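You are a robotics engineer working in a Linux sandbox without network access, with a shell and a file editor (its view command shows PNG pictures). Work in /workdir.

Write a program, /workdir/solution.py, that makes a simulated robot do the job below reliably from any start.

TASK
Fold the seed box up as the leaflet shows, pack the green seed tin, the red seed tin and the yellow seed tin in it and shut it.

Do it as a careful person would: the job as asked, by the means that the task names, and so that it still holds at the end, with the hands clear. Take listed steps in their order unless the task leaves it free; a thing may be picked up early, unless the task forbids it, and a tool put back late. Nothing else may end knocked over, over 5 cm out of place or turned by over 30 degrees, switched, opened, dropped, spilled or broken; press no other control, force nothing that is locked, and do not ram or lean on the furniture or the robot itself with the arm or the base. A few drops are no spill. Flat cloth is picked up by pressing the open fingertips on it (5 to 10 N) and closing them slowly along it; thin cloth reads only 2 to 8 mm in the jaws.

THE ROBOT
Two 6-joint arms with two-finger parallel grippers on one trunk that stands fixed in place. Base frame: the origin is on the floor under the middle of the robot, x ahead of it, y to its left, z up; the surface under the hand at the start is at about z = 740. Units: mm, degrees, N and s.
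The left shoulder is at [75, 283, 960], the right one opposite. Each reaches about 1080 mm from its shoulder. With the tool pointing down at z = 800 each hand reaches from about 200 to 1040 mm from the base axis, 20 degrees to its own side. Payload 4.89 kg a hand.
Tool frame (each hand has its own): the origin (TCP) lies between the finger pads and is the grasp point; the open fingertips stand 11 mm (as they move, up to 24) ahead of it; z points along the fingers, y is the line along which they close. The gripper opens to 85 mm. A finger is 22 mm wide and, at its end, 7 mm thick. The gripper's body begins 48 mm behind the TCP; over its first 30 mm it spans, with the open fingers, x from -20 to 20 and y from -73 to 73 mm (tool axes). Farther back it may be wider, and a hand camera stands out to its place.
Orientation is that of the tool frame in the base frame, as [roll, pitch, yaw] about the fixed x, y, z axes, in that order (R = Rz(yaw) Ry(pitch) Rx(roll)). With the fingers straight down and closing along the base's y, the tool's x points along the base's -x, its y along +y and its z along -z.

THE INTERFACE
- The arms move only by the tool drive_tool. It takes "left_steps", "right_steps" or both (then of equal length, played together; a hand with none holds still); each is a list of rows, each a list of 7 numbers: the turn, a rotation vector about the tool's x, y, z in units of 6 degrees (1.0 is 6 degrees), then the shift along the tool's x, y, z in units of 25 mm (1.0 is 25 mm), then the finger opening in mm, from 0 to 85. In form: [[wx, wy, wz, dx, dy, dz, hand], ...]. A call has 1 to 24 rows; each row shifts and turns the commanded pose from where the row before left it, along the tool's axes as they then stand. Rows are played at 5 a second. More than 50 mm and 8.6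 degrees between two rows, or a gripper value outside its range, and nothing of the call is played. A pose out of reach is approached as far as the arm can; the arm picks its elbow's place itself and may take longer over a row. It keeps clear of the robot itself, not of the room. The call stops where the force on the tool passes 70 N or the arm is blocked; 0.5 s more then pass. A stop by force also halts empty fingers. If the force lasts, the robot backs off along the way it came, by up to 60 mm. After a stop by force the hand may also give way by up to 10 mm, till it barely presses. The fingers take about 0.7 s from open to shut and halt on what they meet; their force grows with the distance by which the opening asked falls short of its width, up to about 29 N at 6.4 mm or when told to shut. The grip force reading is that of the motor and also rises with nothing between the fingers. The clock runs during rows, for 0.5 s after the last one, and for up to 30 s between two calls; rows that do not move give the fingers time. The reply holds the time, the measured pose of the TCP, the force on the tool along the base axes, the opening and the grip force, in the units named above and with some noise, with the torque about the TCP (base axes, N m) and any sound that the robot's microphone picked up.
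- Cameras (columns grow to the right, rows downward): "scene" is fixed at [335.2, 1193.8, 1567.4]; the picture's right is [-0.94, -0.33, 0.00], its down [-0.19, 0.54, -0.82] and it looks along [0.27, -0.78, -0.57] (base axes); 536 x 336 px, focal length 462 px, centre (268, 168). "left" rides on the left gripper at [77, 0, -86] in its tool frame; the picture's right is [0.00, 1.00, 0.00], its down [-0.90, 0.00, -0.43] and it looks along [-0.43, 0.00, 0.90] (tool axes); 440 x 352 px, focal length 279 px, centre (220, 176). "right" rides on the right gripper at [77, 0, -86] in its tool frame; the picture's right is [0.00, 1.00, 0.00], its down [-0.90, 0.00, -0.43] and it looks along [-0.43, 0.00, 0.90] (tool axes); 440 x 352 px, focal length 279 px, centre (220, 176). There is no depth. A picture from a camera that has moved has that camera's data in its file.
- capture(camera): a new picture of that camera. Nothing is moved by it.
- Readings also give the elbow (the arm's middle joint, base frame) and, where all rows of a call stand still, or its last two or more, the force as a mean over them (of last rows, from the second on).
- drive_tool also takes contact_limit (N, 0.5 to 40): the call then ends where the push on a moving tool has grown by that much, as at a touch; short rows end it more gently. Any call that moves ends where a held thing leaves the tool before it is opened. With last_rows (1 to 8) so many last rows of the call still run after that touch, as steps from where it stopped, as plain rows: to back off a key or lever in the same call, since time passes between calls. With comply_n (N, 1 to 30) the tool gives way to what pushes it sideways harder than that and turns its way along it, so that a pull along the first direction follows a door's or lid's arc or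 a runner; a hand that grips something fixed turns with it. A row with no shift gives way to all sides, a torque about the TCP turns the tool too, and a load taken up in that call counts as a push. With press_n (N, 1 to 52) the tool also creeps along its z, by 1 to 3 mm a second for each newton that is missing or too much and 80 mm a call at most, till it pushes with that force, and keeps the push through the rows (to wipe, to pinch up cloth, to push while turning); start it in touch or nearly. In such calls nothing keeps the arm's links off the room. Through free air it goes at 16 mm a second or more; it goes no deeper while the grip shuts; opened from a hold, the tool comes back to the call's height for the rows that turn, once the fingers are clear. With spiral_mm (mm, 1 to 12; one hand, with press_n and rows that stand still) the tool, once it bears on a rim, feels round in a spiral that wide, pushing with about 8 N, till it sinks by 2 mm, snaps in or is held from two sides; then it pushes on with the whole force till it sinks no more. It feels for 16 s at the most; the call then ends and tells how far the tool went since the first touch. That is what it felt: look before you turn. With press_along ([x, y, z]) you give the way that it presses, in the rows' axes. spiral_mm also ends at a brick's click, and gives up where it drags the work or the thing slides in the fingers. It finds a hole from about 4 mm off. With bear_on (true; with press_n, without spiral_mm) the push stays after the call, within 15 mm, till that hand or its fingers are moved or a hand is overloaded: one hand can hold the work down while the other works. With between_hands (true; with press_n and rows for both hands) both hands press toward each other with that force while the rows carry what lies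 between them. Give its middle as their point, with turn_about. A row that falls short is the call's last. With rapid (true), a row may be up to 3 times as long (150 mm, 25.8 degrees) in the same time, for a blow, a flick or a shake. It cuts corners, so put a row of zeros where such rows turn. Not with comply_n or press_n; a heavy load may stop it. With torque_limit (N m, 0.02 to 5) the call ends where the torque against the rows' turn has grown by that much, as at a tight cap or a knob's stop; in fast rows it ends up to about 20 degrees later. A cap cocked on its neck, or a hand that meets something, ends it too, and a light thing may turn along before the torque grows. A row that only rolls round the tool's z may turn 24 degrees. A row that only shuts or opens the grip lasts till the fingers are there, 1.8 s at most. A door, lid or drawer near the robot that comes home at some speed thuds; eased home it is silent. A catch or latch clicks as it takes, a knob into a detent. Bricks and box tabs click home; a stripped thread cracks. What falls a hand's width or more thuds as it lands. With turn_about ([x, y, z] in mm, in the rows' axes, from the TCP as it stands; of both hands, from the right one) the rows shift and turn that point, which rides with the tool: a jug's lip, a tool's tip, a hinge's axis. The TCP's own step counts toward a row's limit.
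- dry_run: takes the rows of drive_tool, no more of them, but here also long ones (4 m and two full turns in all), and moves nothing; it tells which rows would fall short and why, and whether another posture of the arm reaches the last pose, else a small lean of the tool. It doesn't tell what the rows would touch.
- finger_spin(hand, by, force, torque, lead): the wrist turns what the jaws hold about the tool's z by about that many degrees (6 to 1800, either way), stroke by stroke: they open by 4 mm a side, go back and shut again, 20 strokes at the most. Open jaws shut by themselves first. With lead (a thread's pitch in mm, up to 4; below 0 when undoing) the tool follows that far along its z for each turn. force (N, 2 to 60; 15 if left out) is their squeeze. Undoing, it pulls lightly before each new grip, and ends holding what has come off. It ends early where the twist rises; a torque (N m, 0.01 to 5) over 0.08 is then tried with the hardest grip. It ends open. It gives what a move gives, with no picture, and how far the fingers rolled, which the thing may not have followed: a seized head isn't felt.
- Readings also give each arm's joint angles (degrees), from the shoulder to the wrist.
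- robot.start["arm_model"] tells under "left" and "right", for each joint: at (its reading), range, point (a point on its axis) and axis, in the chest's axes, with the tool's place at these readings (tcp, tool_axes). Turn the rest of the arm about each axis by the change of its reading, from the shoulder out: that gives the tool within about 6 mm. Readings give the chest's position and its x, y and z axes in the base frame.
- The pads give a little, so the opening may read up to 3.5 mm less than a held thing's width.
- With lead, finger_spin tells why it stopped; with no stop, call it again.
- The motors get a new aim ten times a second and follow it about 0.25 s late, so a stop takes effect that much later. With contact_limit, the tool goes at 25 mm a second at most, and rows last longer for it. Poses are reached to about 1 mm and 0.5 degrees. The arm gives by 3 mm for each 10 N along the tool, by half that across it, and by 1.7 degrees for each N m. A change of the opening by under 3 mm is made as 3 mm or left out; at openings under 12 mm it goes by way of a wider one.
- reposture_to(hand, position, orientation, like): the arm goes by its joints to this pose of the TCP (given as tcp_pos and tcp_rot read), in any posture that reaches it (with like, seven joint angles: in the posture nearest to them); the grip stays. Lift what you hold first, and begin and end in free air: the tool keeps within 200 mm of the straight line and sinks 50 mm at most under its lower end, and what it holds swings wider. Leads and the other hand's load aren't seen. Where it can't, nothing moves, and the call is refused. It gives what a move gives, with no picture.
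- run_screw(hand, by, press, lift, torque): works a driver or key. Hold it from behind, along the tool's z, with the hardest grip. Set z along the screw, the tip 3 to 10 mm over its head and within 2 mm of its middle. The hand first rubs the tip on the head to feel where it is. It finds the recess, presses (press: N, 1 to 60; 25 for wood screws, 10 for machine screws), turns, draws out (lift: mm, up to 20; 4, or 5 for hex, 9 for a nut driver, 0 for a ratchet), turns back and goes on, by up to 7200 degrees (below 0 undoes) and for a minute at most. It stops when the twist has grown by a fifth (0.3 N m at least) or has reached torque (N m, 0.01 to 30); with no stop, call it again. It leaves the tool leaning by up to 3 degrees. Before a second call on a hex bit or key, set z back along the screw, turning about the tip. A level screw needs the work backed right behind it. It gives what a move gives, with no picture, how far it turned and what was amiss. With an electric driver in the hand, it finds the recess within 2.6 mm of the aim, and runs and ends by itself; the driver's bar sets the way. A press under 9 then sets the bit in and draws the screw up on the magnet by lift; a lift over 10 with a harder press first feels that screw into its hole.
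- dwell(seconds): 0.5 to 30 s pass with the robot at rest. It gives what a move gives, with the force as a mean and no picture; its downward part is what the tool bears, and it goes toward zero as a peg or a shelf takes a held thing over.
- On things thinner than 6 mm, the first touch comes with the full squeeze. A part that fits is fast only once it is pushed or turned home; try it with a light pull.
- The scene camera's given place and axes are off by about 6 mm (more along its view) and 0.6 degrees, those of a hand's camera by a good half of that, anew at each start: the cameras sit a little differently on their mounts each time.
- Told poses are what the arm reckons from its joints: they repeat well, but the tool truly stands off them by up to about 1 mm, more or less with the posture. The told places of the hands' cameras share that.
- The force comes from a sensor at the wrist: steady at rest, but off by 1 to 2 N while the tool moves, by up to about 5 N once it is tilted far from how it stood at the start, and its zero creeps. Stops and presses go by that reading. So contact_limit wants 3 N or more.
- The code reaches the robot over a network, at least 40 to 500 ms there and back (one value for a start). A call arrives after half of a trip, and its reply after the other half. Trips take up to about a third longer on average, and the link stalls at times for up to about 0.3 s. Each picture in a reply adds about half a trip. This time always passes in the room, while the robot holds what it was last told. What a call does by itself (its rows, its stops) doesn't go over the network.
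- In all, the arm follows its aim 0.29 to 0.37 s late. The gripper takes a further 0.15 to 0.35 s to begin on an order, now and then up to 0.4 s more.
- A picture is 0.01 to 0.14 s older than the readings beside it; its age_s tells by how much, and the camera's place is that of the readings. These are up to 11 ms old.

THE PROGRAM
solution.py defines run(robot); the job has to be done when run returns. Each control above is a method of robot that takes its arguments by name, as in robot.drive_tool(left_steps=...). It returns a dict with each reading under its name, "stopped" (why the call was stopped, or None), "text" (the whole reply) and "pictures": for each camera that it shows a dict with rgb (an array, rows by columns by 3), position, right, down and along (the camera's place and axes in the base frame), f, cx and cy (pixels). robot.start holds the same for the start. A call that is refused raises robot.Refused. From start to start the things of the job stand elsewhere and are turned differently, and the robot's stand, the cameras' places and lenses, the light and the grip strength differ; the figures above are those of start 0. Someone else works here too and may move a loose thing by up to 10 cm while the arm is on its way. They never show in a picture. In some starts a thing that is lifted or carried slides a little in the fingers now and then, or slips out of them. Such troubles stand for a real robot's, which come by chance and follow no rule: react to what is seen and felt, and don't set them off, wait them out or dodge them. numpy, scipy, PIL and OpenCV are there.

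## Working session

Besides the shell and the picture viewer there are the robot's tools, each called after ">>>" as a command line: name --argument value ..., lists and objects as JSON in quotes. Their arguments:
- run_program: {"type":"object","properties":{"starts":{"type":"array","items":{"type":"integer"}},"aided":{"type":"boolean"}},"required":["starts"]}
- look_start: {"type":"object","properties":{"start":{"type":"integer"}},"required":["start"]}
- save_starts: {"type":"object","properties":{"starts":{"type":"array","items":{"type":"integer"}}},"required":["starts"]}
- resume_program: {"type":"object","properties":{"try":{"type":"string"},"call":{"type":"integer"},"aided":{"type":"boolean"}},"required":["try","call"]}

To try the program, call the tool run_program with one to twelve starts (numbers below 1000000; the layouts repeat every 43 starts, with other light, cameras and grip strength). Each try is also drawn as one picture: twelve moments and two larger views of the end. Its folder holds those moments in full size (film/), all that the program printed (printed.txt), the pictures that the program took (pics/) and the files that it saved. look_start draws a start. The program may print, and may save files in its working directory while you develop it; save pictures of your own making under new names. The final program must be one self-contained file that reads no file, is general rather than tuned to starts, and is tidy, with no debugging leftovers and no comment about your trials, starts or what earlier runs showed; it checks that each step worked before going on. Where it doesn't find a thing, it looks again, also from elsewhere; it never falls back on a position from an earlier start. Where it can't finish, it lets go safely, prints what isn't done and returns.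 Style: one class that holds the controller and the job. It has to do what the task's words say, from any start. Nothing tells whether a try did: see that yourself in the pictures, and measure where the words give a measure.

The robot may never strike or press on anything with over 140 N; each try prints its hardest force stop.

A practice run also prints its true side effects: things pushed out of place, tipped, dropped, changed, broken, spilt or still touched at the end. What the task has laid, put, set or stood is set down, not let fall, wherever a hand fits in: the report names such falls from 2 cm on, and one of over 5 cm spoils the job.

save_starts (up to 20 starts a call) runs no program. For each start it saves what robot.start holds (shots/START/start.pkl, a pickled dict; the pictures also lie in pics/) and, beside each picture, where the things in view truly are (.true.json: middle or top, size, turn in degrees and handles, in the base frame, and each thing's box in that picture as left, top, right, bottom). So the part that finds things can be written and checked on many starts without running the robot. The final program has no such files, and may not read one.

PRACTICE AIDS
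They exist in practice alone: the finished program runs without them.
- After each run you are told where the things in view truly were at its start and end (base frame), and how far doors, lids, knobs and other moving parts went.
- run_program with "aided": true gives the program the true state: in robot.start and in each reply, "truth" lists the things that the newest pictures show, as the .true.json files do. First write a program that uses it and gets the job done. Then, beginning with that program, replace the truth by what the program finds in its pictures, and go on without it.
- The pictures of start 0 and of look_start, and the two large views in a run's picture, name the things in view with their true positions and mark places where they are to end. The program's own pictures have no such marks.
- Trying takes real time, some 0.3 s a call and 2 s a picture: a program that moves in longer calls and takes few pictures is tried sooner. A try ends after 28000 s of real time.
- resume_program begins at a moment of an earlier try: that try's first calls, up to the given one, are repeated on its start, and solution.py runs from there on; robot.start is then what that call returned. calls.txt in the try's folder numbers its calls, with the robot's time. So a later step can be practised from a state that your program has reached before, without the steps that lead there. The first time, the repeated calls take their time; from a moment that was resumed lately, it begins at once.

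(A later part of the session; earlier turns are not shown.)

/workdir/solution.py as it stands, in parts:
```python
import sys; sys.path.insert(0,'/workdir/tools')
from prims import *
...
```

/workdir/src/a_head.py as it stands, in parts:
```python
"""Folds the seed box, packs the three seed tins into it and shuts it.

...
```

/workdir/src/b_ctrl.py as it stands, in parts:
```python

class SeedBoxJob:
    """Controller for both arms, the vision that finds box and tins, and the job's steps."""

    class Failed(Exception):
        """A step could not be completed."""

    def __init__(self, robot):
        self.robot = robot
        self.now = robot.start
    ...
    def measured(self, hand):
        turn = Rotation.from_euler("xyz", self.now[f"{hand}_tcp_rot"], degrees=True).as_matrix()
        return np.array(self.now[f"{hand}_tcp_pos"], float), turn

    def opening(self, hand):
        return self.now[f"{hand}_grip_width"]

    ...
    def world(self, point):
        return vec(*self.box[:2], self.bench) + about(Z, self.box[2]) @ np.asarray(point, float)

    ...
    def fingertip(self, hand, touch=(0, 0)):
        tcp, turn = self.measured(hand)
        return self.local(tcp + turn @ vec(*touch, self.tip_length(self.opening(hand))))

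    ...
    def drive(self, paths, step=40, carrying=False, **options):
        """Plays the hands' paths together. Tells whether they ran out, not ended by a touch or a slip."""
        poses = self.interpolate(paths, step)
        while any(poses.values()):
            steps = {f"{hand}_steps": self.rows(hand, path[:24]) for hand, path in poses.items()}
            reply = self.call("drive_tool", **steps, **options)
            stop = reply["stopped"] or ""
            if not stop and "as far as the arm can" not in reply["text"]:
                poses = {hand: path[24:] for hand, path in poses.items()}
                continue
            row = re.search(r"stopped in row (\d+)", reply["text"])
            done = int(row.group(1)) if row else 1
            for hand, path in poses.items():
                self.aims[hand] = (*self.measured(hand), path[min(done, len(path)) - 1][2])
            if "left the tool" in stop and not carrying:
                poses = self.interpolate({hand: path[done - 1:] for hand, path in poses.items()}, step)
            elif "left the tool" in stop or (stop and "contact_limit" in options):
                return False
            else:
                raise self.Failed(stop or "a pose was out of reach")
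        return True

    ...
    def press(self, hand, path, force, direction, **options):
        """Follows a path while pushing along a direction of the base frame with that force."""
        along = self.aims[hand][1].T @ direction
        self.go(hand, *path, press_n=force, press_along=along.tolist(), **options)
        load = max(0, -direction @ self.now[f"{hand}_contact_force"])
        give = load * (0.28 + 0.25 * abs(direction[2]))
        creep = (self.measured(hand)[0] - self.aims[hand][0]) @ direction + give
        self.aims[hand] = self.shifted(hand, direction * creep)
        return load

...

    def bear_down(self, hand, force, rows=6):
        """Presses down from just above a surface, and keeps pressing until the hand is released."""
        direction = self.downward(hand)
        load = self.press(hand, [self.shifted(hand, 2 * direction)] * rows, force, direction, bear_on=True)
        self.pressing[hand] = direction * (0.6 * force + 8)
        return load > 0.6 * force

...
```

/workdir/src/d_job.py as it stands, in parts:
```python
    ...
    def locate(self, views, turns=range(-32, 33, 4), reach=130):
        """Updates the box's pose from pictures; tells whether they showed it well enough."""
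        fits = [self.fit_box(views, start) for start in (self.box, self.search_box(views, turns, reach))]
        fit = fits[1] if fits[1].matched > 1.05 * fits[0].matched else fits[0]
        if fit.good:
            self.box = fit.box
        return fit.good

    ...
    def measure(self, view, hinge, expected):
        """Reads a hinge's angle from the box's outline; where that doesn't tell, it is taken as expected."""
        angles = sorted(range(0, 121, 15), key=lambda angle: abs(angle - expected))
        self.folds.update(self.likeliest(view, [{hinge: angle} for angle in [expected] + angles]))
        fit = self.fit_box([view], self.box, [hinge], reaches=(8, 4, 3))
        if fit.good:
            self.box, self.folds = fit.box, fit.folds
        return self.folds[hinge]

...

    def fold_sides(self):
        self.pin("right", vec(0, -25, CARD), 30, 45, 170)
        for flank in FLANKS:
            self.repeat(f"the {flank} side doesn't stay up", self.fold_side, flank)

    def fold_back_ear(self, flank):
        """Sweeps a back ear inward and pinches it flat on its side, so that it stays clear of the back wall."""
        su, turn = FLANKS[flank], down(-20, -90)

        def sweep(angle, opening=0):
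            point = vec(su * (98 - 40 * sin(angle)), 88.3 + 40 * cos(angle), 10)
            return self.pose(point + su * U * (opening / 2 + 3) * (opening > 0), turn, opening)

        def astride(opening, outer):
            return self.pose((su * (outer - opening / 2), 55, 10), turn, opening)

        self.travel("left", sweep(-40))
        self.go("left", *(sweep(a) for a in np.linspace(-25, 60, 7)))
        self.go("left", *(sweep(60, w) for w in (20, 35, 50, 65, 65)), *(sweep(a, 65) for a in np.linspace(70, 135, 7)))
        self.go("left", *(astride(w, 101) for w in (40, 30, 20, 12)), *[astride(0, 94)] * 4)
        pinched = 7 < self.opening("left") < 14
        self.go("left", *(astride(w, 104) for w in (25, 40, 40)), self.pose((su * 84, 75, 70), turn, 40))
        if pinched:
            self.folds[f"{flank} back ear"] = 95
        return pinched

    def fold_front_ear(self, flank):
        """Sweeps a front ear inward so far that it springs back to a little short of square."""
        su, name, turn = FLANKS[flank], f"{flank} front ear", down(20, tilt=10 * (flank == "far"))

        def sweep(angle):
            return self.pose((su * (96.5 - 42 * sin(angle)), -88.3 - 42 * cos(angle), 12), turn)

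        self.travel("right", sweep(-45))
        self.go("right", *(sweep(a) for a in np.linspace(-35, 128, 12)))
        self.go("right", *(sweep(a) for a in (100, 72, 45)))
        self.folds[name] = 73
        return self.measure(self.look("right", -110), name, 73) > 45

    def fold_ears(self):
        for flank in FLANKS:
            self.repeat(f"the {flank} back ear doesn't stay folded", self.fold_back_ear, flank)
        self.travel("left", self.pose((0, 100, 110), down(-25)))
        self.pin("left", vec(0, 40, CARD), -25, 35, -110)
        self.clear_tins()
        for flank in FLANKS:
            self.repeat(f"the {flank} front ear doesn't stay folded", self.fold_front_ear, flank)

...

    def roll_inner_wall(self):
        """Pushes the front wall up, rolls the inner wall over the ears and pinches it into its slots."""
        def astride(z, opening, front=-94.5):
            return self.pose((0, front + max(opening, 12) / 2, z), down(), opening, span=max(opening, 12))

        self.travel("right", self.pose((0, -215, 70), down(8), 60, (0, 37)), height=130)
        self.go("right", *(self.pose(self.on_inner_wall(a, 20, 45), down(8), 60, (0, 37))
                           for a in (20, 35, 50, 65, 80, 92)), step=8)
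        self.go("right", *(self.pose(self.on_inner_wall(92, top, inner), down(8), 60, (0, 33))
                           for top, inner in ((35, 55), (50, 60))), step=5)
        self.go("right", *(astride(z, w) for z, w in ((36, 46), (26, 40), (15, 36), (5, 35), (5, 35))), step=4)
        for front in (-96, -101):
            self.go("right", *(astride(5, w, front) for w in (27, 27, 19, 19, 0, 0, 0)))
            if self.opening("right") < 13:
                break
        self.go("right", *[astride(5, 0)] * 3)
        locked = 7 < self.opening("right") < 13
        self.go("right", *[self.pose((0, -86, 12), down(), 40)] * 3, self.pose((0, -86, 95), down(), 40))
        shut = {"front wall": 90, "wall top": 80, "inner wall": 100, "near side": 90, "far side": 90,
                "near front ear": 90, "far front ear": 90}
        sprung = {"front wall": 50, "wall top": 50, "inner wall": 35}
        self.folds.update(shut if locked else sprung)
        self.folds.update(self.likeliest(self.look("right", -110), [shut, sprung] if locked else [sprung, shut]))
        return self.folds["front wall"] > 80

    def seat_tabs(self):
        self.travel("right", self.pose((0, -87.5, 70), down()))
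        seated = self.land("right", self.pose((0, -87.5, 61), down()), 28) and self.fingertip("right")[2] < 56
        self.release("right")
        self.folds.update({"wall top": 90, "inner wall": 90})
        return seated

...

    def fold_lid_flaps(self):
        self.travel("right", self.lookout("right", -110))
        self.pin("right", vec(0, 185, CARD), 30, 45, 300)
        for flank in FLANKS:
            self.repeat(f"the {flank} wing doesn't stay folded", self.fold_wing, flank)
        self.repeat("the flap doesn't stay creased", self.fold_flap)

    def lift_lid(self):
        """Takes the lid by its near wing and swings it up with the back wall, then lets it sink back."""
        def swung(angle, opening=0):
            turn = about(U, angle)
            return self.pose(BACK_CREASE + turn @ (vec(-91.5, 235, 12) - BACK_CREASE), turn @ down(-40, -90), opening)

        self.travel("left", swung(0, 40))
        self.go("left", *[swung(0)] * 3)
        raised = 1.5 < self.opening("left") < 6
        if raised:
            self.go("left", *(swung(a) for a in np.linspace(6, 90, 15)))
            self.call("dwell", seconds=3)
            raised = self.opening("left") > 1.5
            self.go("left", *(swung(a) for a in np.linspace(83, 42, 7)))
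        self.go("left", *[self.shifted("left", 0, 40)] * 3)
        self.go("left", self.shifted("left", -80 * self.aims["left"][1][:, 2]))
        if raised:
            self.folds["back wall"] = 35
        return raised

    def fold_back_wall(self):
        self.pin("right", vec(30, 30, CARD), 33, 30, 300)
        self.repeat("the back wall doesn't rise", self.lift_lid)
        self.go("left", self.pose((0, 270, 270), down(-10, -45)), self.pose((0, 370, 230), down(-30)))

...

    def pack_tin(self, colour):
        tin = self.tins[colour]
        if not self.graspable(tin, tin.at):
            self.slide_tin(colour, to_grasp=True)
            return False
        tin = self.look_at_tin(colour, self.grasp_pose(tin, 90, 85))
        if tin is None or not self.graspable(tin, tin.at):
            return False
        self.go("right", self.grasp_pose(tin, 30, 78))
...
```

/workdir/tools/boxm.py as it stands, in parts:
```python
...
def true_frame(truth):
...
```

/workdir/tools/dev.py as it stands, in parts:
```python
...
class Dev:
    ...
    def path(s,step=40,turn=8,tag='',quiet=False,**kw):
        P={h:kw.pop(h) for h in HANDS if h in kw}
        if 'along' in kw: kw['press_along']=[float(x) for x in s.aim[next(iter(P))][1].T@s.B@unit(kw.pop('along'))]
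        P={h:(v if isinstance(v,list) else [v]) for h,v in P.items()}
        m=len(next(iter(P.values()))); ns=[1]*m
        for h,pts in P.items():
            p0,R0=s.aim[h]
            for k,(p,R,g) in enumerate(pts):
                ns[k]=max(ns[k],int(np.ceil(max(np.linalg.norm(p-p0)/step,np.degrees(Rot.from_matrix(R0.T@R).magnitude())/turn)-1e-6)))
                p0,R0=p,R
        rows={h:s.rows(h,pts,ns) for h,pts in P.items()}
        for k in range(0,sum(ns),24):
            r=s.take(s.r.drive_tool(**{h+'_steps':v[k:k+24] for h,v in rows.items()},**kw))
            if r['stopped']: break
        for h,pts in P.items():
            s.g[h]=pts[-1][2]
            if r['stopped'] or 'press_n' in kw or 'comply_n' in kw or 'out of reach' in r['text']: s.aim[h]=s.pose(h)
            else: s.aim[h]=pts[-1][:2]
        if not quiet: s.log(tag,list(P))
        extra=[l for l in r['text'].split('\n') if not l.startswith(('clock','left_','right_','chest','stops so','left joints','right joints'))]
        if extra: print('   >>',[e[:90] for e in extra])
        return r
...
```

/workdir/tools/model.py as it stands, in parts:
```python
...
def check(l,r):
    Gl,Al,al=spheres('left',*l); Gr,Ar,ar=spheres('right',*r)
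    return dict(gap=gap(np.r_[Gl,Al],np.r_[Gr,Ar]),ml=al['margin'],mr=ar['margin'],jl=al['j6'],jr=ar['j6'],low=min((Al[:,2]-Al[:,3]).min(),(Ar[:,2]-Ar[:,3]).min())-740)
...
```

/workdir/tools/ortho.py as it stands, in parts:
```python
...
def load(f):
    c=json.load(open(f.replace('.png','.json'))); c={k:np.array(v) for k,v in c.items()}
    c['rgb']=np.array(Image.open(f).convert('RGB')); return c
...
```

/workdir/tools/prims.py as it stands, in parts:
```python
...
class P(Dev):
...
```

View /workdir/tmp/m.png

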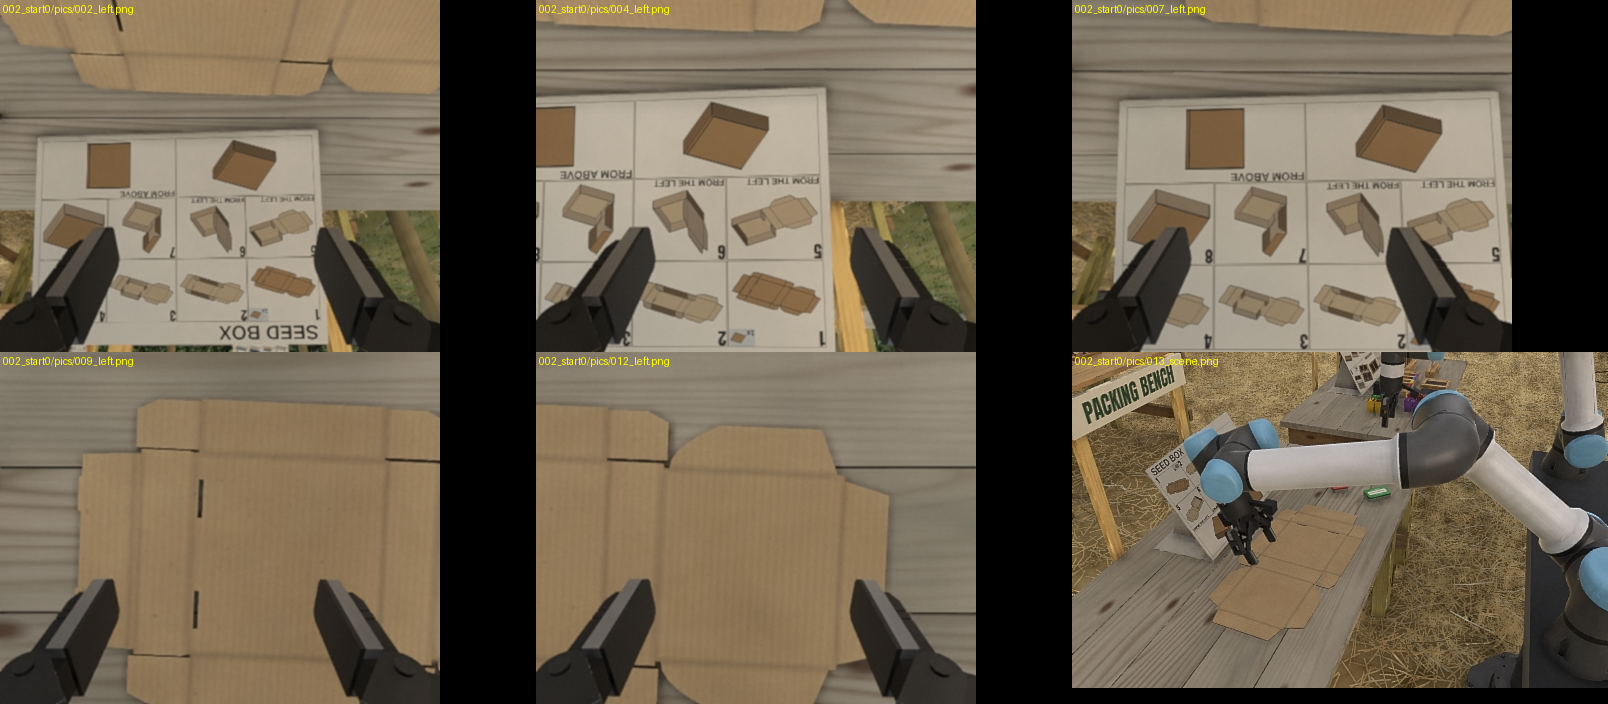

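```bash
cd /workdir; cat > tools/build.sh <<'EOF'
#!/bin/bash
# build.sh [dev]  -> solution.py
cd /workdir
{ cat src/a_head.py; echo; cat src/b_ctrl.py | sed '1{/^$/d}'; } > /dev/null
cat src/a_head.py src/b_ctrl.py <(echo) src/c_vision.py src/d_job.py > tmp/final.py
cp tmp/final.py solution.py
if [ "$1" = dev ]; then
cat >> solution.py <<EOT


def run(robot):
    import sys
    sys.path.insert(0, "/workdir/tools")
    import hook
    hook.run(SeedBoxJob, robot, globals(), ${2:-})
EOT
fi
python3 -c "import ast;ast.parse(open('/workdir/solution.py').read())"
EOF
chmod +x tools/build.sh
cat > tools/hook.py <<'EOF'
"""dev logging around the job class"""
import glob, inspect, os, pickle, time, traceback, copy
import numpy as np
from boxm import true_frame
np.set_printoptions(precision=1, suppress=True, linewidth=200)
SKIP = {'call', 'drive', 'go', '<genexpr>', 'wrapper', 'run', 'repeat', '<module>', 'snap', '<listcomp>', '<lambda>'}
AB = lambda n: ''.join(w[0] for w in n.split()).upper()
def f(a): return '(' + ','.join(f'{x:.0f}' if abs(x) > 99 else f'{x:.1f}' for x in a) + ')'
def run(Job, robot, G, stop=None, script=None):
    LOG = open('log.txt', 'w', buffering=1); t0 = time.time()
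    def log(*a): print(*a, file=LOG)
    class Dev(Job):
        truth = {}; ttins = []; n = 0; last_ang = {}; done = []
        def take(s, r):
            t = r.get('truth')
            if t:
                t = t['things'] if isinstance(t, dict) else t
                s.truth = {x['name'].replace('seed box ', ''): x for x in t}
                s.ttins = [x for x in t if x['name'] == 'seed tin']
        def where(s):
            st = [x for x in inspect.stack(0) if x.filename.endswith('solution.py') and x.function not in SKIP]
            return '<'.join(x.function for x in st[:2])
        def tb(s):
            try: return np.array(true_frame(s.truth))
            except Exception: return None
        def angs(s):
            cur = {AB(n): x['now'] for n, x in s.truth.items() if 'now' in x}
            ch = {k: v for k, v in cur.items() if abs(v - s.last_ang.get(k, 0)) > 1.5}
            s.last_ang = {**s.last_ang, **ch}
            out = ' '.join(f'{k}={v:.0f}' for k, v in sorted(ch.items()))
            tb = s.tb()
            if tb is not None and (getattr(s, 'last_tb', None) is None or np.abs((tb - s.last_tb) * (1, 1, 3)).max() > 1):
                s.last_tb = tb; out += f' BOX({tb[0]:.1f},{tb[1]:.1f},{tb[2]:.1f})'
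            b = s.truth.get('seed box')
            if b and b.get('tilt', 0) > 1: out += f" tilt{b['tilt']}"
            return out
        def call(s, control, **a):
            r = Job.call(s, control, **a); s.n += 1; s.take(r)
            out = f"{s.n} {s.now['clock']:.0f} {s.where()}"
            if control == 'capture': out += ' CAP ' + a['camera']
            else:
                opt = ''.join(f' {k[:5]}={a[k]}' for k in ('press_n', 'contact_limit') if k in a)
                out += opt
                for h in ('left', 'right'):
                    F = np.array(s.now[h + '_contact_force'])
                    if h + '_steps' in a:
                        e = s.measured(h)[0] - s.aims[h][0]
                        tip = s.fingertip(h) if s.box is not None else s.measured(h)[0]
                        out += f" |{h[0]}{len(a[h + '_steps'])} {f(tip)} w{s.opening(h):.1f}"
                        if np.abs(e).max() > 1.5: out += f' e{f(e)}'
                        if np.abs(F).max() > 3: out += f' F{f(F)}'
                    elif np.abs(F).max() > 5: out += f' |{h[0]} F{f(F)}'
                extra = [l[:110] for l in r['text'].split('\n') if l and not l.startswith(('clock', 'left_', 'right_', 'chest', 'stops so', 'left joints', 'right joints'))]
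                if extra or r['stopped']: out += f" >> {r['stopped']!r:.40} {extra}"
            log(out, s.angs())
            return r
        def snap(s, hand):
            v = Job.snap(s, hand); v.n = s.n
            pickle.dump(dict(state=s.state(), truth=s.truth, ttins=s.ttins, hand=hand, where=s.where()), open(f'v{s.n:03d}.pkl', 'wb'))
            return v
        def fit_box(s, views, box, hinges=(), mounts=(), **k):
            fit = Job.fit_box(s, views, box, hinges, mounts, **k); tb = s.tb()
            log(f"      fit {f(fit.box)} m{fit.matched} s{fit.share:.2f}" + (f' err{f(fit.box - tb)}' if tb is not None else '')
                + ''.join(f' {h}={fit.folds[h]:.0f}' for h in hinges) + ''.join(f' {h}{np.round(fit.mounts[h], 2).tolist()}' for h in mounts))
            return fit
        def likeliest(s, view, options):
            o = Job.likeliest(s, view, options); log('      likeliest', options.index(o), list(o.values())); return o
        def find_tin(s, view, colour, *a, **k):
            t = Job.find_tin(s, view, colour, *a, **k)
            if t and (t.whole or a):
                near = min(s.ttins, key=lambda x: np.linalg.norm(np.array(x['centre'][:2]) - t.at), default=None)
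                log(f"      tin {colour} {f(t.at)} {t.turn:.0f} {f(t.size)} {'whole' if t.whole else 'part'}" + (f" err{f(t.at - near['centre'][:2])} {(t.turn - near['yaw'] + 90) % 180 - 90:.0f}" if near else ''))
            return t
        def state(s):
            return copy.deepcopy({k: v for k, v in s.__dict__.items() if k not in ('robot',) and not callable(v)} | {'now': {k: v for k, v in s.now.items() if k != 'pictures'}})
        def repeat(s, what, action, *a, **k):
            def wrapper(*a):
                s.mark(action.__name__ + ''.join('_' + str(x) for x in a))
                ok = action(*a); log(f'   == {action.__name__}{a} -> {ok}')
                if not ok: print(f"{s.n} retry {action.__name__}{a}")
                return ok
            return Job.repeat(s, what, wrapper, *a, **k)
        def mark(s, name):
            pickle.dump(dict(s.state(), mark=name), open(f's{s.n:03d}_{name}.pkl', 'wb'))
            log(f'## {s.n} {name} real {time.time() - t0:.0f}s')
    job = Dev(robot); job.take(robot.start)
    resumed = None
    if robot.start['clock'] > 0:
        best = []
        for p in glob.glob('/workdir/runs/*/s[0-9]*.pkl'):
            st = pickle.load(open(p, 'rb'))
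            if abs(st['now']['clock'] - robot.start['clock']) < 0.35 and all(np.allclose(st['now'][h + '_tcp_pos'], robot.start[h + '_tcp_pos'], atol=0.6) for h in ('left', 'right')):
                best.append((p.split('/')[-2], -os.path.getmtime(p), p, st))
        _, _, p, st = sorted(best, key=lambda x: (-int(x[0][:3]), -x[1]))[0]
        resumed = st.pop('mark'); job.__dict__.update(st); job.take(robot.start); print('resumed', p)
    names = [s for s in G.get('DEV_STEPS', ('survey', 'set_out', 'fold_sides', 'fold_ears', 'fold_front', 'fold_lid_flaps', 'fold_back_wall', 'pack', 'shut'))]
    if script:
        exec(open(script).read(), dict(G, job=job, log=log, f=f))
        return
    for name in names:
        def step(name=name, real=getattr(job, name)):
            if name in job.done: return
            job.mark(name); real(); job.done = job.done + [name]
            print(f"{name} ok: call {job.n}, {job.now['clock']:.0f}s, real {time.time() - t0:.0f}s")
            if name == stop: raise SystemExit
        setattr(job, name, step)
    try: job.run()
    except SystemExit: pass
    except Exception: print(traceback.format_exc()[-1200:])
    if job.truth: print(' '.join(f"{AB(n)}={x['now']:.0f}" for n, x in sorted(job.truth.items()) if 'now' in x))
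EOF
cat > tools/mock.py <<'EOF'
"""kinematic mock: catches python errors, reach and hand-hand gaps"""
import sys, pickle, json, inspect, collections
sys.path.insert(0,'/workdir/tools')
import numpy as np
from types import SimpleNamespace as NS
from scipy.spatial.transform import Rotation as Rot
import model
G={}; exec(compile(open('/workdir/tmp/final.py').read(),'solution.py','exec'),G)
Job=G['SeedBoxJob']
lay=json.load(open('/workdir/tmp/lay.json'))
class Robot:
    class Refused(Exception): pass
    def __init__(s,n):
        s.start=pickle.load(open(f'/workdir/shots/{n}/start.pkl','rb'))
        s.P={h:[np.array(s.start[h+'_tcp_pos']),Rot.from_euler('xyz',s.start[h+'_tcp_rot'],degrees=True).as_matrix(),85.] for h in('left','right')}
        s.t=0; s.worst=collections.OrderedDict(); s.calls=0; s.time=collections.Counter()
    def where(s):
        return [x.function for x in inspect.stack(0) if x.filename=='solution.py' and x.function not in('call','drive','go','travel','press','<genexpr>','repeat','release','run','bear_down','land')]
    def reply(s,F={}):
        r=dict(clock=s.t,stopped=None,text='')
        for h,(p,R,g) in s.P.items():
            r[h+'_tcp_pos']=p.tolist(); r[h+'_tcp_rot']=Rot.from_matrix(R).as_euler('xyz',degrees=True).tolist(); r[h+'_grip_width']=g; r[h+'_contact_force']=F.get(h,np.zeros(3)).tolist()
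        return r
    def dwell(s,seconds): s.t+=seconds; return s.reply()
    def drive_tool(s,**k):
        hs=[h for h in s.P if h+'_steps' in k]; n=len(k[hs[0]+'_steps']); assert 1<=n<=24
        W=s.where(); w=W[0]; s.calls+=1; dt=0.9
        for i in range(n):
            for h in hs:
                row=np.array(k[h+'_steps'][i]); p,R,g=s.P[h]
                assert np.linalg.norm(row[:3])*6<=8.6 and np.linalg.norm(row[3:6])*25<=50 and 0<=row[6]<=85,(w,row)
                g=row[6]
                if g==0: g={'fold_back_ear':9.3,'roll_inner_wall':9.3,'lift_lid':3,'pack_tin':54}.get(w,0)
                s.P[h]=[p+R@row[3:6]*25,R@Rot.from_rotvec(np.radians(row[:3]*6)).as_matrix(),g]
            dt+=max(0.2,np.linalg.norm(row[3:6]) if 'contact_limit' in k else 0)
            c=model.check(s.P['left'],s.P['right']); key='<'.join(W[:2])
            o=s.worst.setdefault(key,dict(gap=999,ml=999,mr=999,low=999,jl=0,jr=0))
            for q in('gap','ml','mr','low'): o[q]=min(o[q],c[q])
            for q in('jl','jr'): o[q]=max(o[q],c[q],key=abs)
        s.t+=dt; s.time[W[-1]]+=dt
        F={hs[0]:-k['press_n']*(s.P[hs[0]][1]@k['press_along'])} if 'press_n' in k else {}
        if F: s.P[hs[0]][0]=s.P[hs[0]][0]+F[hs[0]]*0.4
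        return s.reply(F)
def go(n,verbose):
    L=lay[str(n)]; r=Robot(n)
    class M(Job):
        pics=0
        def snap(s,h): s.pics+=1; return NS(hand=h)
        def find_bench(s,v): s.bench_front,s.bench_end=L['front'],L['end']; return True
        def search_box(s,*a): return np.array(L['box'])
        def locate(s,*a): return True
        def fit_box(s,views,box,*a,**k): return NS(box=box,folds=s.folds,mounts=s.mounts,share=1,good=True,matched=99)
        def likeliest(s,v,o): return o[0]
        def find_tin(s,v,c,base=0):
            if base: 
                u,vv,t=G['SLOTS'][c]; return NS(colour=c,at=s.world((u,vv,0))[:2],turn=t+s.box[2],whole=True)
            t=L['things'][G['COLOURS'].index(c)]
            return s.tins.get(c) or NS(colour=c,at=np.array(t[1:3]),turn=G['wrap'](t[3],180),whole=True)
        def slide_tin(s,c,*a,**k):
            p=s.tins[c].at; Job.slide_tin(s,c,*a,**k); print('   slide',c,p,'->',s.tins[c].at)
    j=M(r); j.run()
    print(n,'front',L['front'],'station',j.station,'calls',r.calls,'pics',j.pics,f't {r.t:.0f}',{k:int(v) for k,v in r.time.items()} if verbose>1 else '')
    for k,o in r.worst.items():
        if verbose>1 or o['gap']<15 or min(o['ml'],o['mr'])<8 or o['low']<40: print('   ',k,{a:int(b) for a,b in o.items()})
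for a in sys.argv[2:]: go(int(a),int(sys.argv[1]))
EOF
tools/build.sh && time python3 tools/mock.py 2 10
```

```text
Stopped: the tabs don't go home. Not done: folding the front wall, folding the lid's wings and flap, raising the back wall, packing the tins, shutting the lid.
10 front 500 station [612. 235.   0.] calls 96 pics 18 t 251 {'survey': 1, 'set_out': 47, 'fold_sides': 53, 'fold_ears': 67, 'fold_front': 74, 'let_go': 7}
    survey {'gap': 333, 'ml': 270, 'mr': 255, 'low': 162, 'jl': -9, 'jr': 4}
    bring_box<set_out {'gap': 151, 'ml': 147, 'mr': 278, 'low': 162, 'jl': -21, 'jr': 5}
    look<bring_box {'gap': 344, 'ml': 328, 'mr': 288, 'low': 162, 'jl': 102, 'jr': 5}
    calibrate<set_out {'gap': 89, 'ml': 303, 'mr': 74, 'low': 162, 'jl': 120, 'jr': 109}
    pin<fold_sides {'gap': 154, 'ml': 327, 'mr': 159, 'low': 153, 'jl': 112, 'jr': -61}
    catch_edge<swing {'gap': 74, 'ml': 194, 'mr': 179, 'low': 162, 'jl': 94, 'jr': 35}
    swing<fold_side {'gap': 45, 'ml': 206, 'mr': 179, 'low': 162, 'jl': 9, 'jr': 35}
    back_off<fold_side {'gap': 51, 'ml': 223, 'mr': 179, 'low': 162, 'jl': 9, 'jr': 35}
    look<fold_side {'gap': 75, 'ml': 215, 'mr': 179, 'low': 162, 'jl': 102, 'jr': 35}
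    fold_back_ear<fold_ears {'gap': 76, 'ml': 240, 'mr': 179, 'low': 162, 'jl': 113, 'jr': 35}
    fold_ears {'gap': 93, 'ml': 281, 'mr': 179, 'low': 162, 'jl': 101, 'jr': 35}
    pin<fold_ears {'gap': 87, 'ml': 356, 'mr': 114, 'low': 162, 'jl': 18, 'jr': -55}
    fold_front_ear<fold_ears {'gap': 58, 'ml': 375, 'mr': 117, 'low': 162, 'jl': 11, 'jr': -48}
    look<fold_front_ear {'gap': 113, 'ml': 375, 'mr': 117, 'low': 162, 'jl': 11, 'jr': -55}
    catch_edge<raise_front_wall {'gap': 148, 'ml': 375, 'mr': 142, 'low': 162, 'jl': 11, 'jr': -62}
    raise_front_wall<fold_front {'gap': 76, 'ml': 375, 'mr': 162, 'low': 162, 'jl': 11, 'jr': -65}
    look<raise_front_wall {'gap': 150, 'ml': 375, 'mr': 132, 'low': 162, 'jl': 11, 'jr': -65}
    roll_inner_wall<fold_front {'gap': 22, 'ml': 375, 'mr': 120, 'low': 162, 'jl': 11, 'jr': -50}
    look<roll_inner_wall {'gap': 72, 'ml': 375, 'mr': 117, 'low': 162, 'jl': 11, 'jr': -55}
    seat_tabs<fold_front {'gap': 47, 'ml': 375, 'mr': 114, 'low': 162, 'jl': 11, 'jr': -47}
    let_go {'gap': 42, 'ml': 348, 'mr': 96, 'low': 162, 'jl': 14, 'jr': 36}
real	0m8.104s
user	0m7.158s
sys	0m1.009s
```

```bash
cd /workdir; python3 - <<'EOF'
s=open('tools/mock.py').read()
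s=s.replace("        if F: s.P[hs[0]][0]=s.P[hs[0]][0]+F[hs[0]]*0.4\n        return s.reply(F)","""        r=s.reply(F)
        if F:
            d=-F[hs[0]]/k['press_n']; s.sunk[hs[0]]=d*k['press_n']*(0.28+0.25*abs(d[2]))
        return r""")
s=s.replace("s.t=0; s.worst","s.sunk={}; s.t=0; s.worst")
s=s.replace("        W=s.where(); w=W[0]","        for h in hs:\n            if 'press_n' not in k: s.P[h][0]=s.P[h][0]+s.sunk.pop(h,0)\n        W=s.where(); w=W[0]")
open('tools/mock.py','w').write(s)
EOF
time python3 tools/mock.py 2 5
```

```text
   slide red [ 715. -110.] -> [ 847 -201]
Stopped: the tabs don't go home. Not done: folding the front wall, folding the lid's wings and flap, raising the back wall, packing the tins, shutting the lid.
5 front 648 station [760.  90.   0.] calls 103 pics 20 t 265 {'survey': 2, 'set_out': 60, 'fold_sides': 53, 'fold_ears': 67, 'fold_front': 74, 'let_go': 7}
    survey {'gap': 350, 'ml': 270, 'mr': 229, 'low': 162, 'jl': -5, 'jr': -5}
    look_at_tin<slide_tin {'gap': 274, 'ml': 270, 'mr': 97, 'low': 162, 'jl': -4, 'jr': -18}
    slide_tin<clear_tins {'gap': 278, 'ml': 270, 'mr': 108, 'low': 162, 'jl': -4, 'jr': -18}
    bring_box<set_out {'gap': 213, 'ml': 80, 'mr': 130, 'low': 162, 'jl': -36, 'jr': -6}
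    look<bring_box {'gap': 210, 'ml': 140, 'mr': 156, 'low': 162, 'jl': 87, 'jr': 4}
    calibrate<set_out {'gap': 89, 'ml': 155, 'mr': 66, 'low': 162, 'jl': 103, 'jr': 94}
    pin<fold_sides {'gap': 154, 'ml': 172, 'mr': 109, 'low': 153, 'jl': 95, 'jr': -76}
    catch_edge<swing {'gap': 77, 'ml': 23, 'mr': 144, 'low': 153, 'jl': 80, 'jr': 19}
    swing<fold_side {'gap': 49, 'ml': 40, 'mr': 144, 'low': 153, 'jl': -9, 'jr': 19}
    back_off<fold_side {'gap': 56, 'ml': 56, 'mr': 144, 'low': 153, 'jl': -8, 'jr': 19}
    look<fold_side {'gap': 78, 'ml': 51, 'mr': 144, 'low': 153, 'jl': 87, 'jr': 19}
    fold_back_ear<fold_ears {'gap': 81, 'ml': 86, 'mr': 144, 'low': 153, 'jl': 92, 'jr': 19}
    fold_ears {'gap': 95, 'ml': 118, 'mr': 144, 'low': 153, 'jl': 87, 'jr': 19}
    pin<fold_ears {'gap': 93, 'ml': 198, 'mr': 82, 'low': 137, 'jl': -3, 'jr': -69}
    fold_front_ear<fold_ears {'gap': 59, 'ml': 207, 'mr': 78, 'low': 162, 'jl': -3, 'jr': -63}
    look<fold_front_ear {'gap': 117, 'ml': 207, 'mr': 87, 'low': 162, 'jl': -3, 'jr': -69}
    catch_edge<raise_front_wall {'gap': 152, 'ml': 207, 'mr': 107, 'low': 162, 'jl': -3, 'jr': -77}
    raise_front_wall<fold_front {'gap': 73, 'ml': 207, 'mr': 125, 'low': 162, 'jl': -3, 'jr': -80}
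    look<raise_front_wall {'gap': 153, 'ml': 207, 'mr': 97, 'low': 162, 'jl': -3, 'jr': -80}
    roll_inner_wall<fold_front {'gap': 26, 'ml': 207, 'mr': 96, 'low': 162, 'jl': -3, 'jr': -64}
    look<roll_inner_wall {'gap': 81, 'ml': 207, 'mr': 87, 'low': 162, 'jl': -3, 'jr': -69}
    seat_tabs<fold_front {'gap': 51, 'ml': 207, 'mr': 89, 'low': 162, 'jl': -3, 'jr': -62}
    let_go {'gap': 50, 'ml': 203, 'mr': 83, 'low': 151, 'jl': -3, 'jr': 21}
real	0m8.988s
user	0m7.991s
sys	0m1.179s
```

```bash
cd /workdir; python3 - <<'EOF'
s=open('tools/mock.py').read()
s=s.replace("        def locate(s,*a): return True","        def locate(s,*a): return True\n        def seat_tabs(s): Job.seat_tabs(s); return True")
open('tools/mock.py','w').write(s)
EOF
python3 tools/mock.py 2 5 | sed -n '1,3p;23,80p'; python3 tools/mock.py 1 0 1 2 3 4 6 7 8 9 10 11 12 13 14 15 16 17 18 19
```

```text
   slide red [ 715. -110.] -> [ 847 -201]
   slide yellow [ 956. -222.] -> [ 931 -225]
The box is folded, packed and shut.
    look<raise_front_wall {'gap': 153, 'ml': 207, 'mr': 97, 'low': 162, 'jl': -3, 'jr': -80}
    roll_inner_wall<fold_front {'gap': 26, 'ml': 207, 'mr': 96, 'low': 162, 'jl': -3, 'jr': -64}
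    look<roll_inner_wall {'gap': 81, 'ml': 207, 'mr': 87, 'low': 162, 'jl': -3, 'jr': -69}
    seat_tabs<fold_front {'gap': 51, 'ml': 207, 'mr': 89, 'low': 162, 'jl': -3, 'jr': -62}
    fold_lid_flaps {'gap': 70, 'ml': 207, 'mr': 87, 'low': 162, 'jl': -3, 'jr': -69}
    pin<fold_lid_flaps {'gap': 88, 'ml': 173, 'mr': 22, 'low': 151, 'jl': 98, 'jr': -69}
    swing<fold_wing {'gap': 47, 'ml': 83, 'mr': 26, 'low': 153, 'jl': 14, 'jr': 33}
    fold_wing<fold_lid_flaps {'gap': 47, 'ml': 154, 'mr': 26, 'low': 153, 'jl': 12, 'jr': 33}
    back_off<fold_wing {'gap': 46, 'ml': 96, 'mr': 26, 'low': 153, 'jl': 14, 'jr': 33}
    look<fold_wing {'gap': 77, 'ml': 90, 'mr': 26, 'low': 153, 'jl': 98, 'jr': 33}
    swing<fold_flap {'gap': 76, 'ml': 224, 'mr': 26, 'low': 153, 'jl': 104, 'jr': 33}
    back_off<fold_flap {'gap': 85, 'ml': 224, 'mr': 26, 'low': 153, 'jl': 104, 'jr': 33}
    look<fold_flap {'gap': 112, 'ml': 189, 'mr': 26, 'low': 153, 'jl': 104, 'jr': 33}
    pin<fold_back_wall {'gap': 87, 'ml': 189, 'mr': 21, 'low': 137, 'jl': 98, 'jr': 33}
    lift_lid<fold_back_wall {'gap': 14, 'ml': 143, 'mr': 96, 'low': 136, 'jl': 115, 'jr': 22}
    fold_back_wall {'gap': 201, 'ml': 147, 'mr': 96, 'low': 147, 'jl': 83, 'jr': 22}
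    look<pack {'gap': 331, 'ml': 151, 'mr': 65, 'low': 138, 'jl': 27, 'jr': -69}
    look_at_tin<pack_tin {'gap': 271, 'ml': 151, 'mr': 23, 'low': 162, 'jl': 27, 'jr': -118}
    pack_tin<pack {'gap': 252, 'ml': 151, 'mr': 22, 'low': 162, 'jl': 27, 'jr': -118}
    slide_tin<pack_tin {'gap': 464, 'ml': 151, 'mr': 120, 'low': 162, 'jl': 27, 'jr': -8}
    look<shut {'gap': 356, 'ml': 151, 'mr': 87, 'low': 162, 'jl': 27, 'jr': -69}
    lower_lid<shut_lid {'gap': 105, 'ml': 151, 'mr': 85, 'low': 121, 'jl': 42, 'jr': -64}
    tuck_flap<shut_lid {'gap': 84, 'ml': 204, 'mr': 166, 'low': 162, 'jl': -4, 'jr': 14}
    shut_lid<shut {'gap': 58, 'ml': 160, 'mr': 158, 'low': 162, 'jl': 24, 'jr': 16}
    look<shut_lid {'gap': 420, 'ml': 160, 'mr': 110, 'low': 162, 'jl': 24, 'jr': -73}
   slide yellow [ 955. -119.] -> [ 833 -127]
The box is folded, packed and shut.
0 front 550 station [662. 195.   0.] calls 185 pics 34 t 473 
   slide yellow [ 874. -109.] -> [ 785 -117]
The box is folded, packed and shut.
1 front 502 station [614. 235.   0.] calls 186 pics 34 t 475 
   slide green [682. -64.] -> [ 655 -143]
   slide yellow [1012.  -67.] -> [883 -71]
The box is folded, packed and shut.
2 front 600 station [712. 145.   0.] calls 192 pics 36 t 489 
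   slide green [639. -25.] -> [633 -93]
   slide yellow [ 859. -180.] -> [ 789 -189]
The box is folded, packed and shut.
3 front 506 station [618. 230.   0.] calls 192 pics 36 t 486 
   slide green [ 699. -137.] -> [ 697 -171]
   slide red [729. -10.] -> [ 793 -135]
The box is folded, packed and shut.
4 front 594 station [706. 150.   0.] calls 192 pics 36 t 484 
   slide yellow [ 908. -241.] -> [ 781 -243]
The box is folded, packed and shut.
6 front 498 station [610. 235.   0.] calls 185 pics 34 t 475 
   slide green [ 893. -138.] -> [ 833 -147]
The box is folded, packed and shut.
7 front 550 station [662. 195.   0.] calls 185 pics 34 t 473 
   slide yellow [ 961. -141.] -> [ 783 -149]
The box is folded, packed and shut.
8 front 500 station [612. 235.   0.] calls 185 pics 34 t 474 
   slide red [911. -59.] -> [ 837 -139]
   slide yellow [ 936. -186.] -> [ 885 -187]
The box is folded, packed and shut.
9 front 602 station [714. 140.   0.] calls 192 pics 36 t 486 
   slide red [ 945. -106.] -> [ 783 -105]
   slide yellow [ 936. -251.] -> [ 783 -261]
The box is folded, packed and shut.
10 front 500 station [612. 235.   0.] calls 192 pics 36 t 494 
   slide green [ 661. -118.] -> [ 787 -343]
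   slide yellow [ 935. -264.] -> [ 883 -271]
The box is folded, packed and shut.
11 front 600 station [712. 145.   0.] calls 192 pics 36 t 492 
   slide yellow [ 859. -269.] -> [ 831 -275]
The box is folded, packed and shut.
12 front 548 station [660. 195.   0.] calls 185 pics 34 t 471 
   slide red [717. -41.] -> [747 -79]
   slide yellow [879. -43.] -> [831 -43]
The box is folded, packed and shut.
13 front 548 station [660. 195.   0.] calls 192 pics 36 t 486 
   slide yellow [ 967. -128.] -> [ 883 -127]
The box is folded, packed and shut.
14 front 600 station [712. 145.   0.] calls 185 pics 34 t 472 
   slide green [911. -42.] -> [779 -41]
   slide yellow [ 803. -159.] -> [ 779 -161]
The box is folded, packed and shut.
15 front 496 station [608. 240.   0.] calls 192 pics 36 t 486 
   slide red [783. -71.] -> [ 799 -125]
   slide green [956. -66.] -> [859 -29]
The box is folded, packed and shut.
16 front 600 station [712. 145.   0.] calls 192 pics 36 t 487 
   slide yellow [ 789. -189.] -> [ 739 -191]
The box is folded, packed and shut.
17 front 456 station [568. 260.   0.] calls 185 pics 34 t 473 
   slide red [ 754. -146.] -> [ 703 -199]
   slide yellow [1017. -206.] -> [ 931 -223]
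The box is folded, packed and shut.
18 front 648 station [760.  90.   0.] calls 192 pics 36 t 486 
    lift_lid<fold_back_wall {'gap': 14, 'ml': 143, 'mr': 96, 'low': 136, 'jl': 115, 'jr': 22}
The box is folded, packed and shut.
19 front 548 station [660. 195.   0.] calls 178 pics 32 t 456 
```

```bash
cd /workdir
tools/build.sh dev
```

```text
(no output)
```

>>> run_program --starts '[10,18]' --aided true

```text
start 10: the program ran to its end; ended at 109 s after 59 calls; force stops 0; side effects: none; picture: runs/028_start10/film.png
truly, at the start (base frame, mm): seed box middle [707.0, 12.0, 741.0], turned 0.0 degrees; seed tin middle [604.0, -266.0, 749.0], turned 28.0 degrees; seed box inside top [707.0, 13.0, 743.0], turned 0.0 degrees; seed tin middle [945.0, -106.0, 749.0], turned -3.0 degrees; seed tin middle [936.0, -251.0, 749.0], turned 124.0 degrees; seed box left back ear middle [586.0, 129.0, 741.0], turned to 0.0 degrees (shut 90.0, open 0.0); seed box left lid wing middle [596.0, 245.0, 741.0], turned to 0.0 degrees (shut 90.0, open 0.0); seed box inner wall middle [706.0, -163.0, 741.0], turned to -0.0 degrees (shut 90.0, open 0.0); seed box wall top middle [707.0, -134.0, 741.0], turned to -0.0 degrees (shut 90.0, open 0.0); seed box left front ear middle [585.0, -105.0, 741.0], turned to -0.0 degrees (shut 90.0, open 0.0); seed box front wall middle [707.0, -106.0, 741.0], turned to -0.0 degrees (shut 90.0, open 0.0); seed box left side middle [585.0, 12.0, 741.0], turned to 0.0 degrees (shut 90.0, open 0.0); seed box back wall middle [708.0, 129.0, 741.0], turned to -0.0 degrees (shut 90.0, open 0.0); seed box lid middle [708.0, 241.0, 741.0], turned to 0.0 degrees (shut 90.0, open 0.0); seed box lid flap middle [709.0, 349.0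, 741.0], turned to 0.0 degrees (shut 90.0, open 0.0); seed box right front ear middle [829.0, -106.0, 741.0], turned to -0.0 degrees (shut 90.0, open 0.0)
truly, at the end (base frame, mm): seed box middle [619.0, 228.0, 742.0], turned -8.0 degrees; seed tin middle [604.0, -266.0, 749.0], turned 28.0 degrees; seed box inside top [619.0, 230.0, 743.0], turned -8.0 degrees; seed tin middle [945.0, -106.0, 749.0], turned -3.0 degrees; seed tin middle [936.0, -251.0, 749.0], turned 124.0 degrees; seed box lid middle [649.0, 456.0, 741.0], turned to 0.0 degrees (shut 90.0, open 0.0); seed box back wall middle [635.0, 345.0, 741.0], turned to -0.0 degrees (shut 90.0, open 0.0); seed box left lid wing middle [539.0, 474.0, 742.0], turned to 0.2 degrees (shut 90.0, open 0.0); seed box left back ear middle [514.0, 360.0, 742.0], turned to 0.3 degrees (shut 90.0, open 0.0); seed box right lid wing middle [761.0, 444.0, 742.0], turned to 0.3 degrees (shut 90.0, open 0.0); seed box right back ear middle [755.0, 328.0, 742.0], turned to 0.3 degrees (shut 90.0, open 0.0); seed box lid flap middle [663.0, 562.0, 742.0], turned to 0.0 degrees (shut 90.0, open 0.0); seed box left side middle [498.0, 244.0, 742.0], turned to 0.4 degrees (shut 90.0, open 0.0); seed box right side middle [740.0, 212.0, 742.0], turned to 0.5 degrees (shut 90.0, open 0.0); seed box front wall middle [604.0, 112.0, 742.0], turned to 0.1 degrees (shut 90.0, open 0.0); seed box left front ear middle [483.0, 128.0, 742.0], turned to 0.3 degrees (shut 90.0, open 0.0)
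truly, parts that move: seed box left back ear turns from 90 (shut) to 0 (open) degrees: 0 at the start, 0 to 0.4 on the way, 0.3 at the end; seed box left lid wing turns from 90 (shut) to 0 (open) degrees: 0 at the start, 0 to 0.2 on the way, 0.2 at the end; seed box inner wall turns from 90 (shut) to 0 (open) degrees: -0 at the start, -0 to -0 on the way, 0 at the end; seed box wall top turns from 90 (shut) to 0 (open) degrees: -0 at the start, -0 to 0.1 on the way, 0.1 at the end; seed box left front ear turns from 90 (shut) to 0 (open) degrees: -0 at the start, -0 to 0.3 on the way, 0.3 at the end; seed box front wall turns from 90 (shut) to 0 (open) degrees: -0 at the start, -0 to 0.2 on the way, 0.1 at the end; seed box left side turns from 90 (shut) to 0 (open) degrees: 0 at the start, 0 to 0.4 on the way, 0.4 at the end; seed box back wall turns from 90 (shut) to 0 (open) degrees: -0 at the start, -0 to -0 on the way, -0 at the end
survey ok: call 3, 2s, real 4s
Stopped: the box could not be slid within reach of both hands. Not done: setting the blank out, folding the sides, folding the ears, folding the front wall, folding the lid's wings and flap, raising the back wall, packing the tins, shutting the lid.
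BW=-0 FW=0 LBE=0 LFE=0 LLW=0 LS=0 L=0 LF=0 RBE=0 RLW=0 RS=0

start 18: the program ran to its end; ended at 112 s after 67 calls; force stops 0; side effects: none; picture: runs/028_start18/film.png
truly, at the start (base frame, mm): seed box middle [808.0, 199.0, 741.0], turned -15.0 degrees; seed tin middle [876.0, -235.0, 749.0], turned 15.0 degrees; seed box inside top [809.0, 201.0, 743.0], turned -15.0 degrees; seed tin middle [754.0, -146.0, 749.0], turned -41.0 degrees; seed tin middle [1017.0, -206.0, 749.0], turned -9.0 degrees; seed box left front ear middle [660.0, 117.0, 741.0], turned to -0.0 degrees (shut 90.0, open 0.0); seed box left side middle [690.0, 230.0, 741.0], turned to 0.0 degrees (shut 90.0, open 0.0); seed box left back ear middle [720.0, 343.0, 741.0], turned to 0.0 degrees (shut 90.0, open 0.0); seed box front wall middle [778.0, 86.0, 741.0], turned to -0.0 degrees (shut 90.0, open 0.0); seed box wall top middle [771.0, 58.0, 741.0], turned to -0.0 degrees (shut 90.0, open 0.0); seed box inner wall middle [764.0, 30.0, 741.0], turned to -0.0 degrees (shut 90.0, open 0.0)
truly, at the end (base frame, mm): seed box middle [757.0, 88.0, 741.0], turned -8.0 degrees; seed tin middle [876.0, -235.0, 749.0], turned 15.0 degrees; seed box inside top [757.0, 89.0, 743.0], turned -8.0 degrees; seed tin middle [707.0, -199.0, 749.0], turned -41.0 degrees; seed tin middle [1017.0, -206.0, 749.0], turned -9.0 degrees; seed box back wall middle [773.0, 204.0, 742.0], turned to 0.0 degrees (shut 90.0, open 0.0); seed box lid middle [788.0, 315.0, 742.0], turned to -0.0 degrees (shut 90.0, open 0.0); seed box left back ear middle [652.0, 220.0, 742.0], turned to 0.3 degrees (shut 90.0, open 0.0); seed box left lid wing middle [677.0, 333.0, 742.0], turned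 to 0.0 degrees (shut 90.0, open 0.0); seed box right lid wing middle [899.0, 303.0, 742.0], turned to 0.1 degrees (shut 90.0, open 0.0); seed box right back ear middle [894.0, 187.0, 742.0], turned to 0.3 degrees (shut 90.0, open 0.0); seed box lid flap middle [802.0, 422.0, 742.0], turned to 0.0 degrees (shut 90.0, open 0.0); seed box inner wall middle [734.0, -85.0, 742.0], turned to -0.0 degrees (shut 90.0, open 0.0); seed box left side middle [636.0, 104.0, 742.0], turned to 0.4 degrees (shut 90.0, open 0.0); seed box wall top middle [738.0, -57.0, 742.0], turned to -0.0 degrees (shut 90.0, open 0.0); seed box right side middle [878.0, 71.0, 742.0], turned to 0.4 degrees (shut 90.0, open 0.0)
truly, parts that move: seed box left front ear turns from 90 (shut) to 0 (open) degrees: -0 at the start, -0 to 0.1 on the way, 0 at the end; seed box left side turns from 90 (shut) to 0 (open) degrees: 0 at the start, 0 to 0.4 on the way, 0.4 at the end; seed box left back ear turns from 90 (shut) to 0 (open) degrees: 0 at the start, 0 to 0.3 on the way, 0.3 at the end; seed box front wall turns from 90 (shut) to 0 (open) degrees: -0 at the start, -0 to 0.2 on the way, 0.1 at the end; seed box wall top turns from 90 (shut) to 0 (open) degrees: -0 at the start, -0 to -0 on the way, -0 at the end; seed box inner wall turns from 90 (shut) to 0 (open) degrees: -0 at the start, -0 to -0 on the way, -0 at the end; seed box right front ear turns from 90 (shut) to 0 (open) degrees: -0 at the start, -0 to 0.4 on the way, 0.3 at the end; seed box right side turns from 90 (shut) to 0 (open) degrees: 0 at the start, 0 to 0.4 on the way, 0.4 at the end
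survey ok: call 3, 2s, real 5s
Stopped: the box could not be slid within reach of both hands. Not done: setting the blank out, folding the sides, folding the ears, folding the front wall, folding the lid's wings and flap, raising the back wall, packing the tins, shutting the lid.
BW=0 IW=-0 LBE=0 LLW=0 LS=0 L=-0 LF=0 RBE=0 RLW=0 RS=0 WT=-0
```

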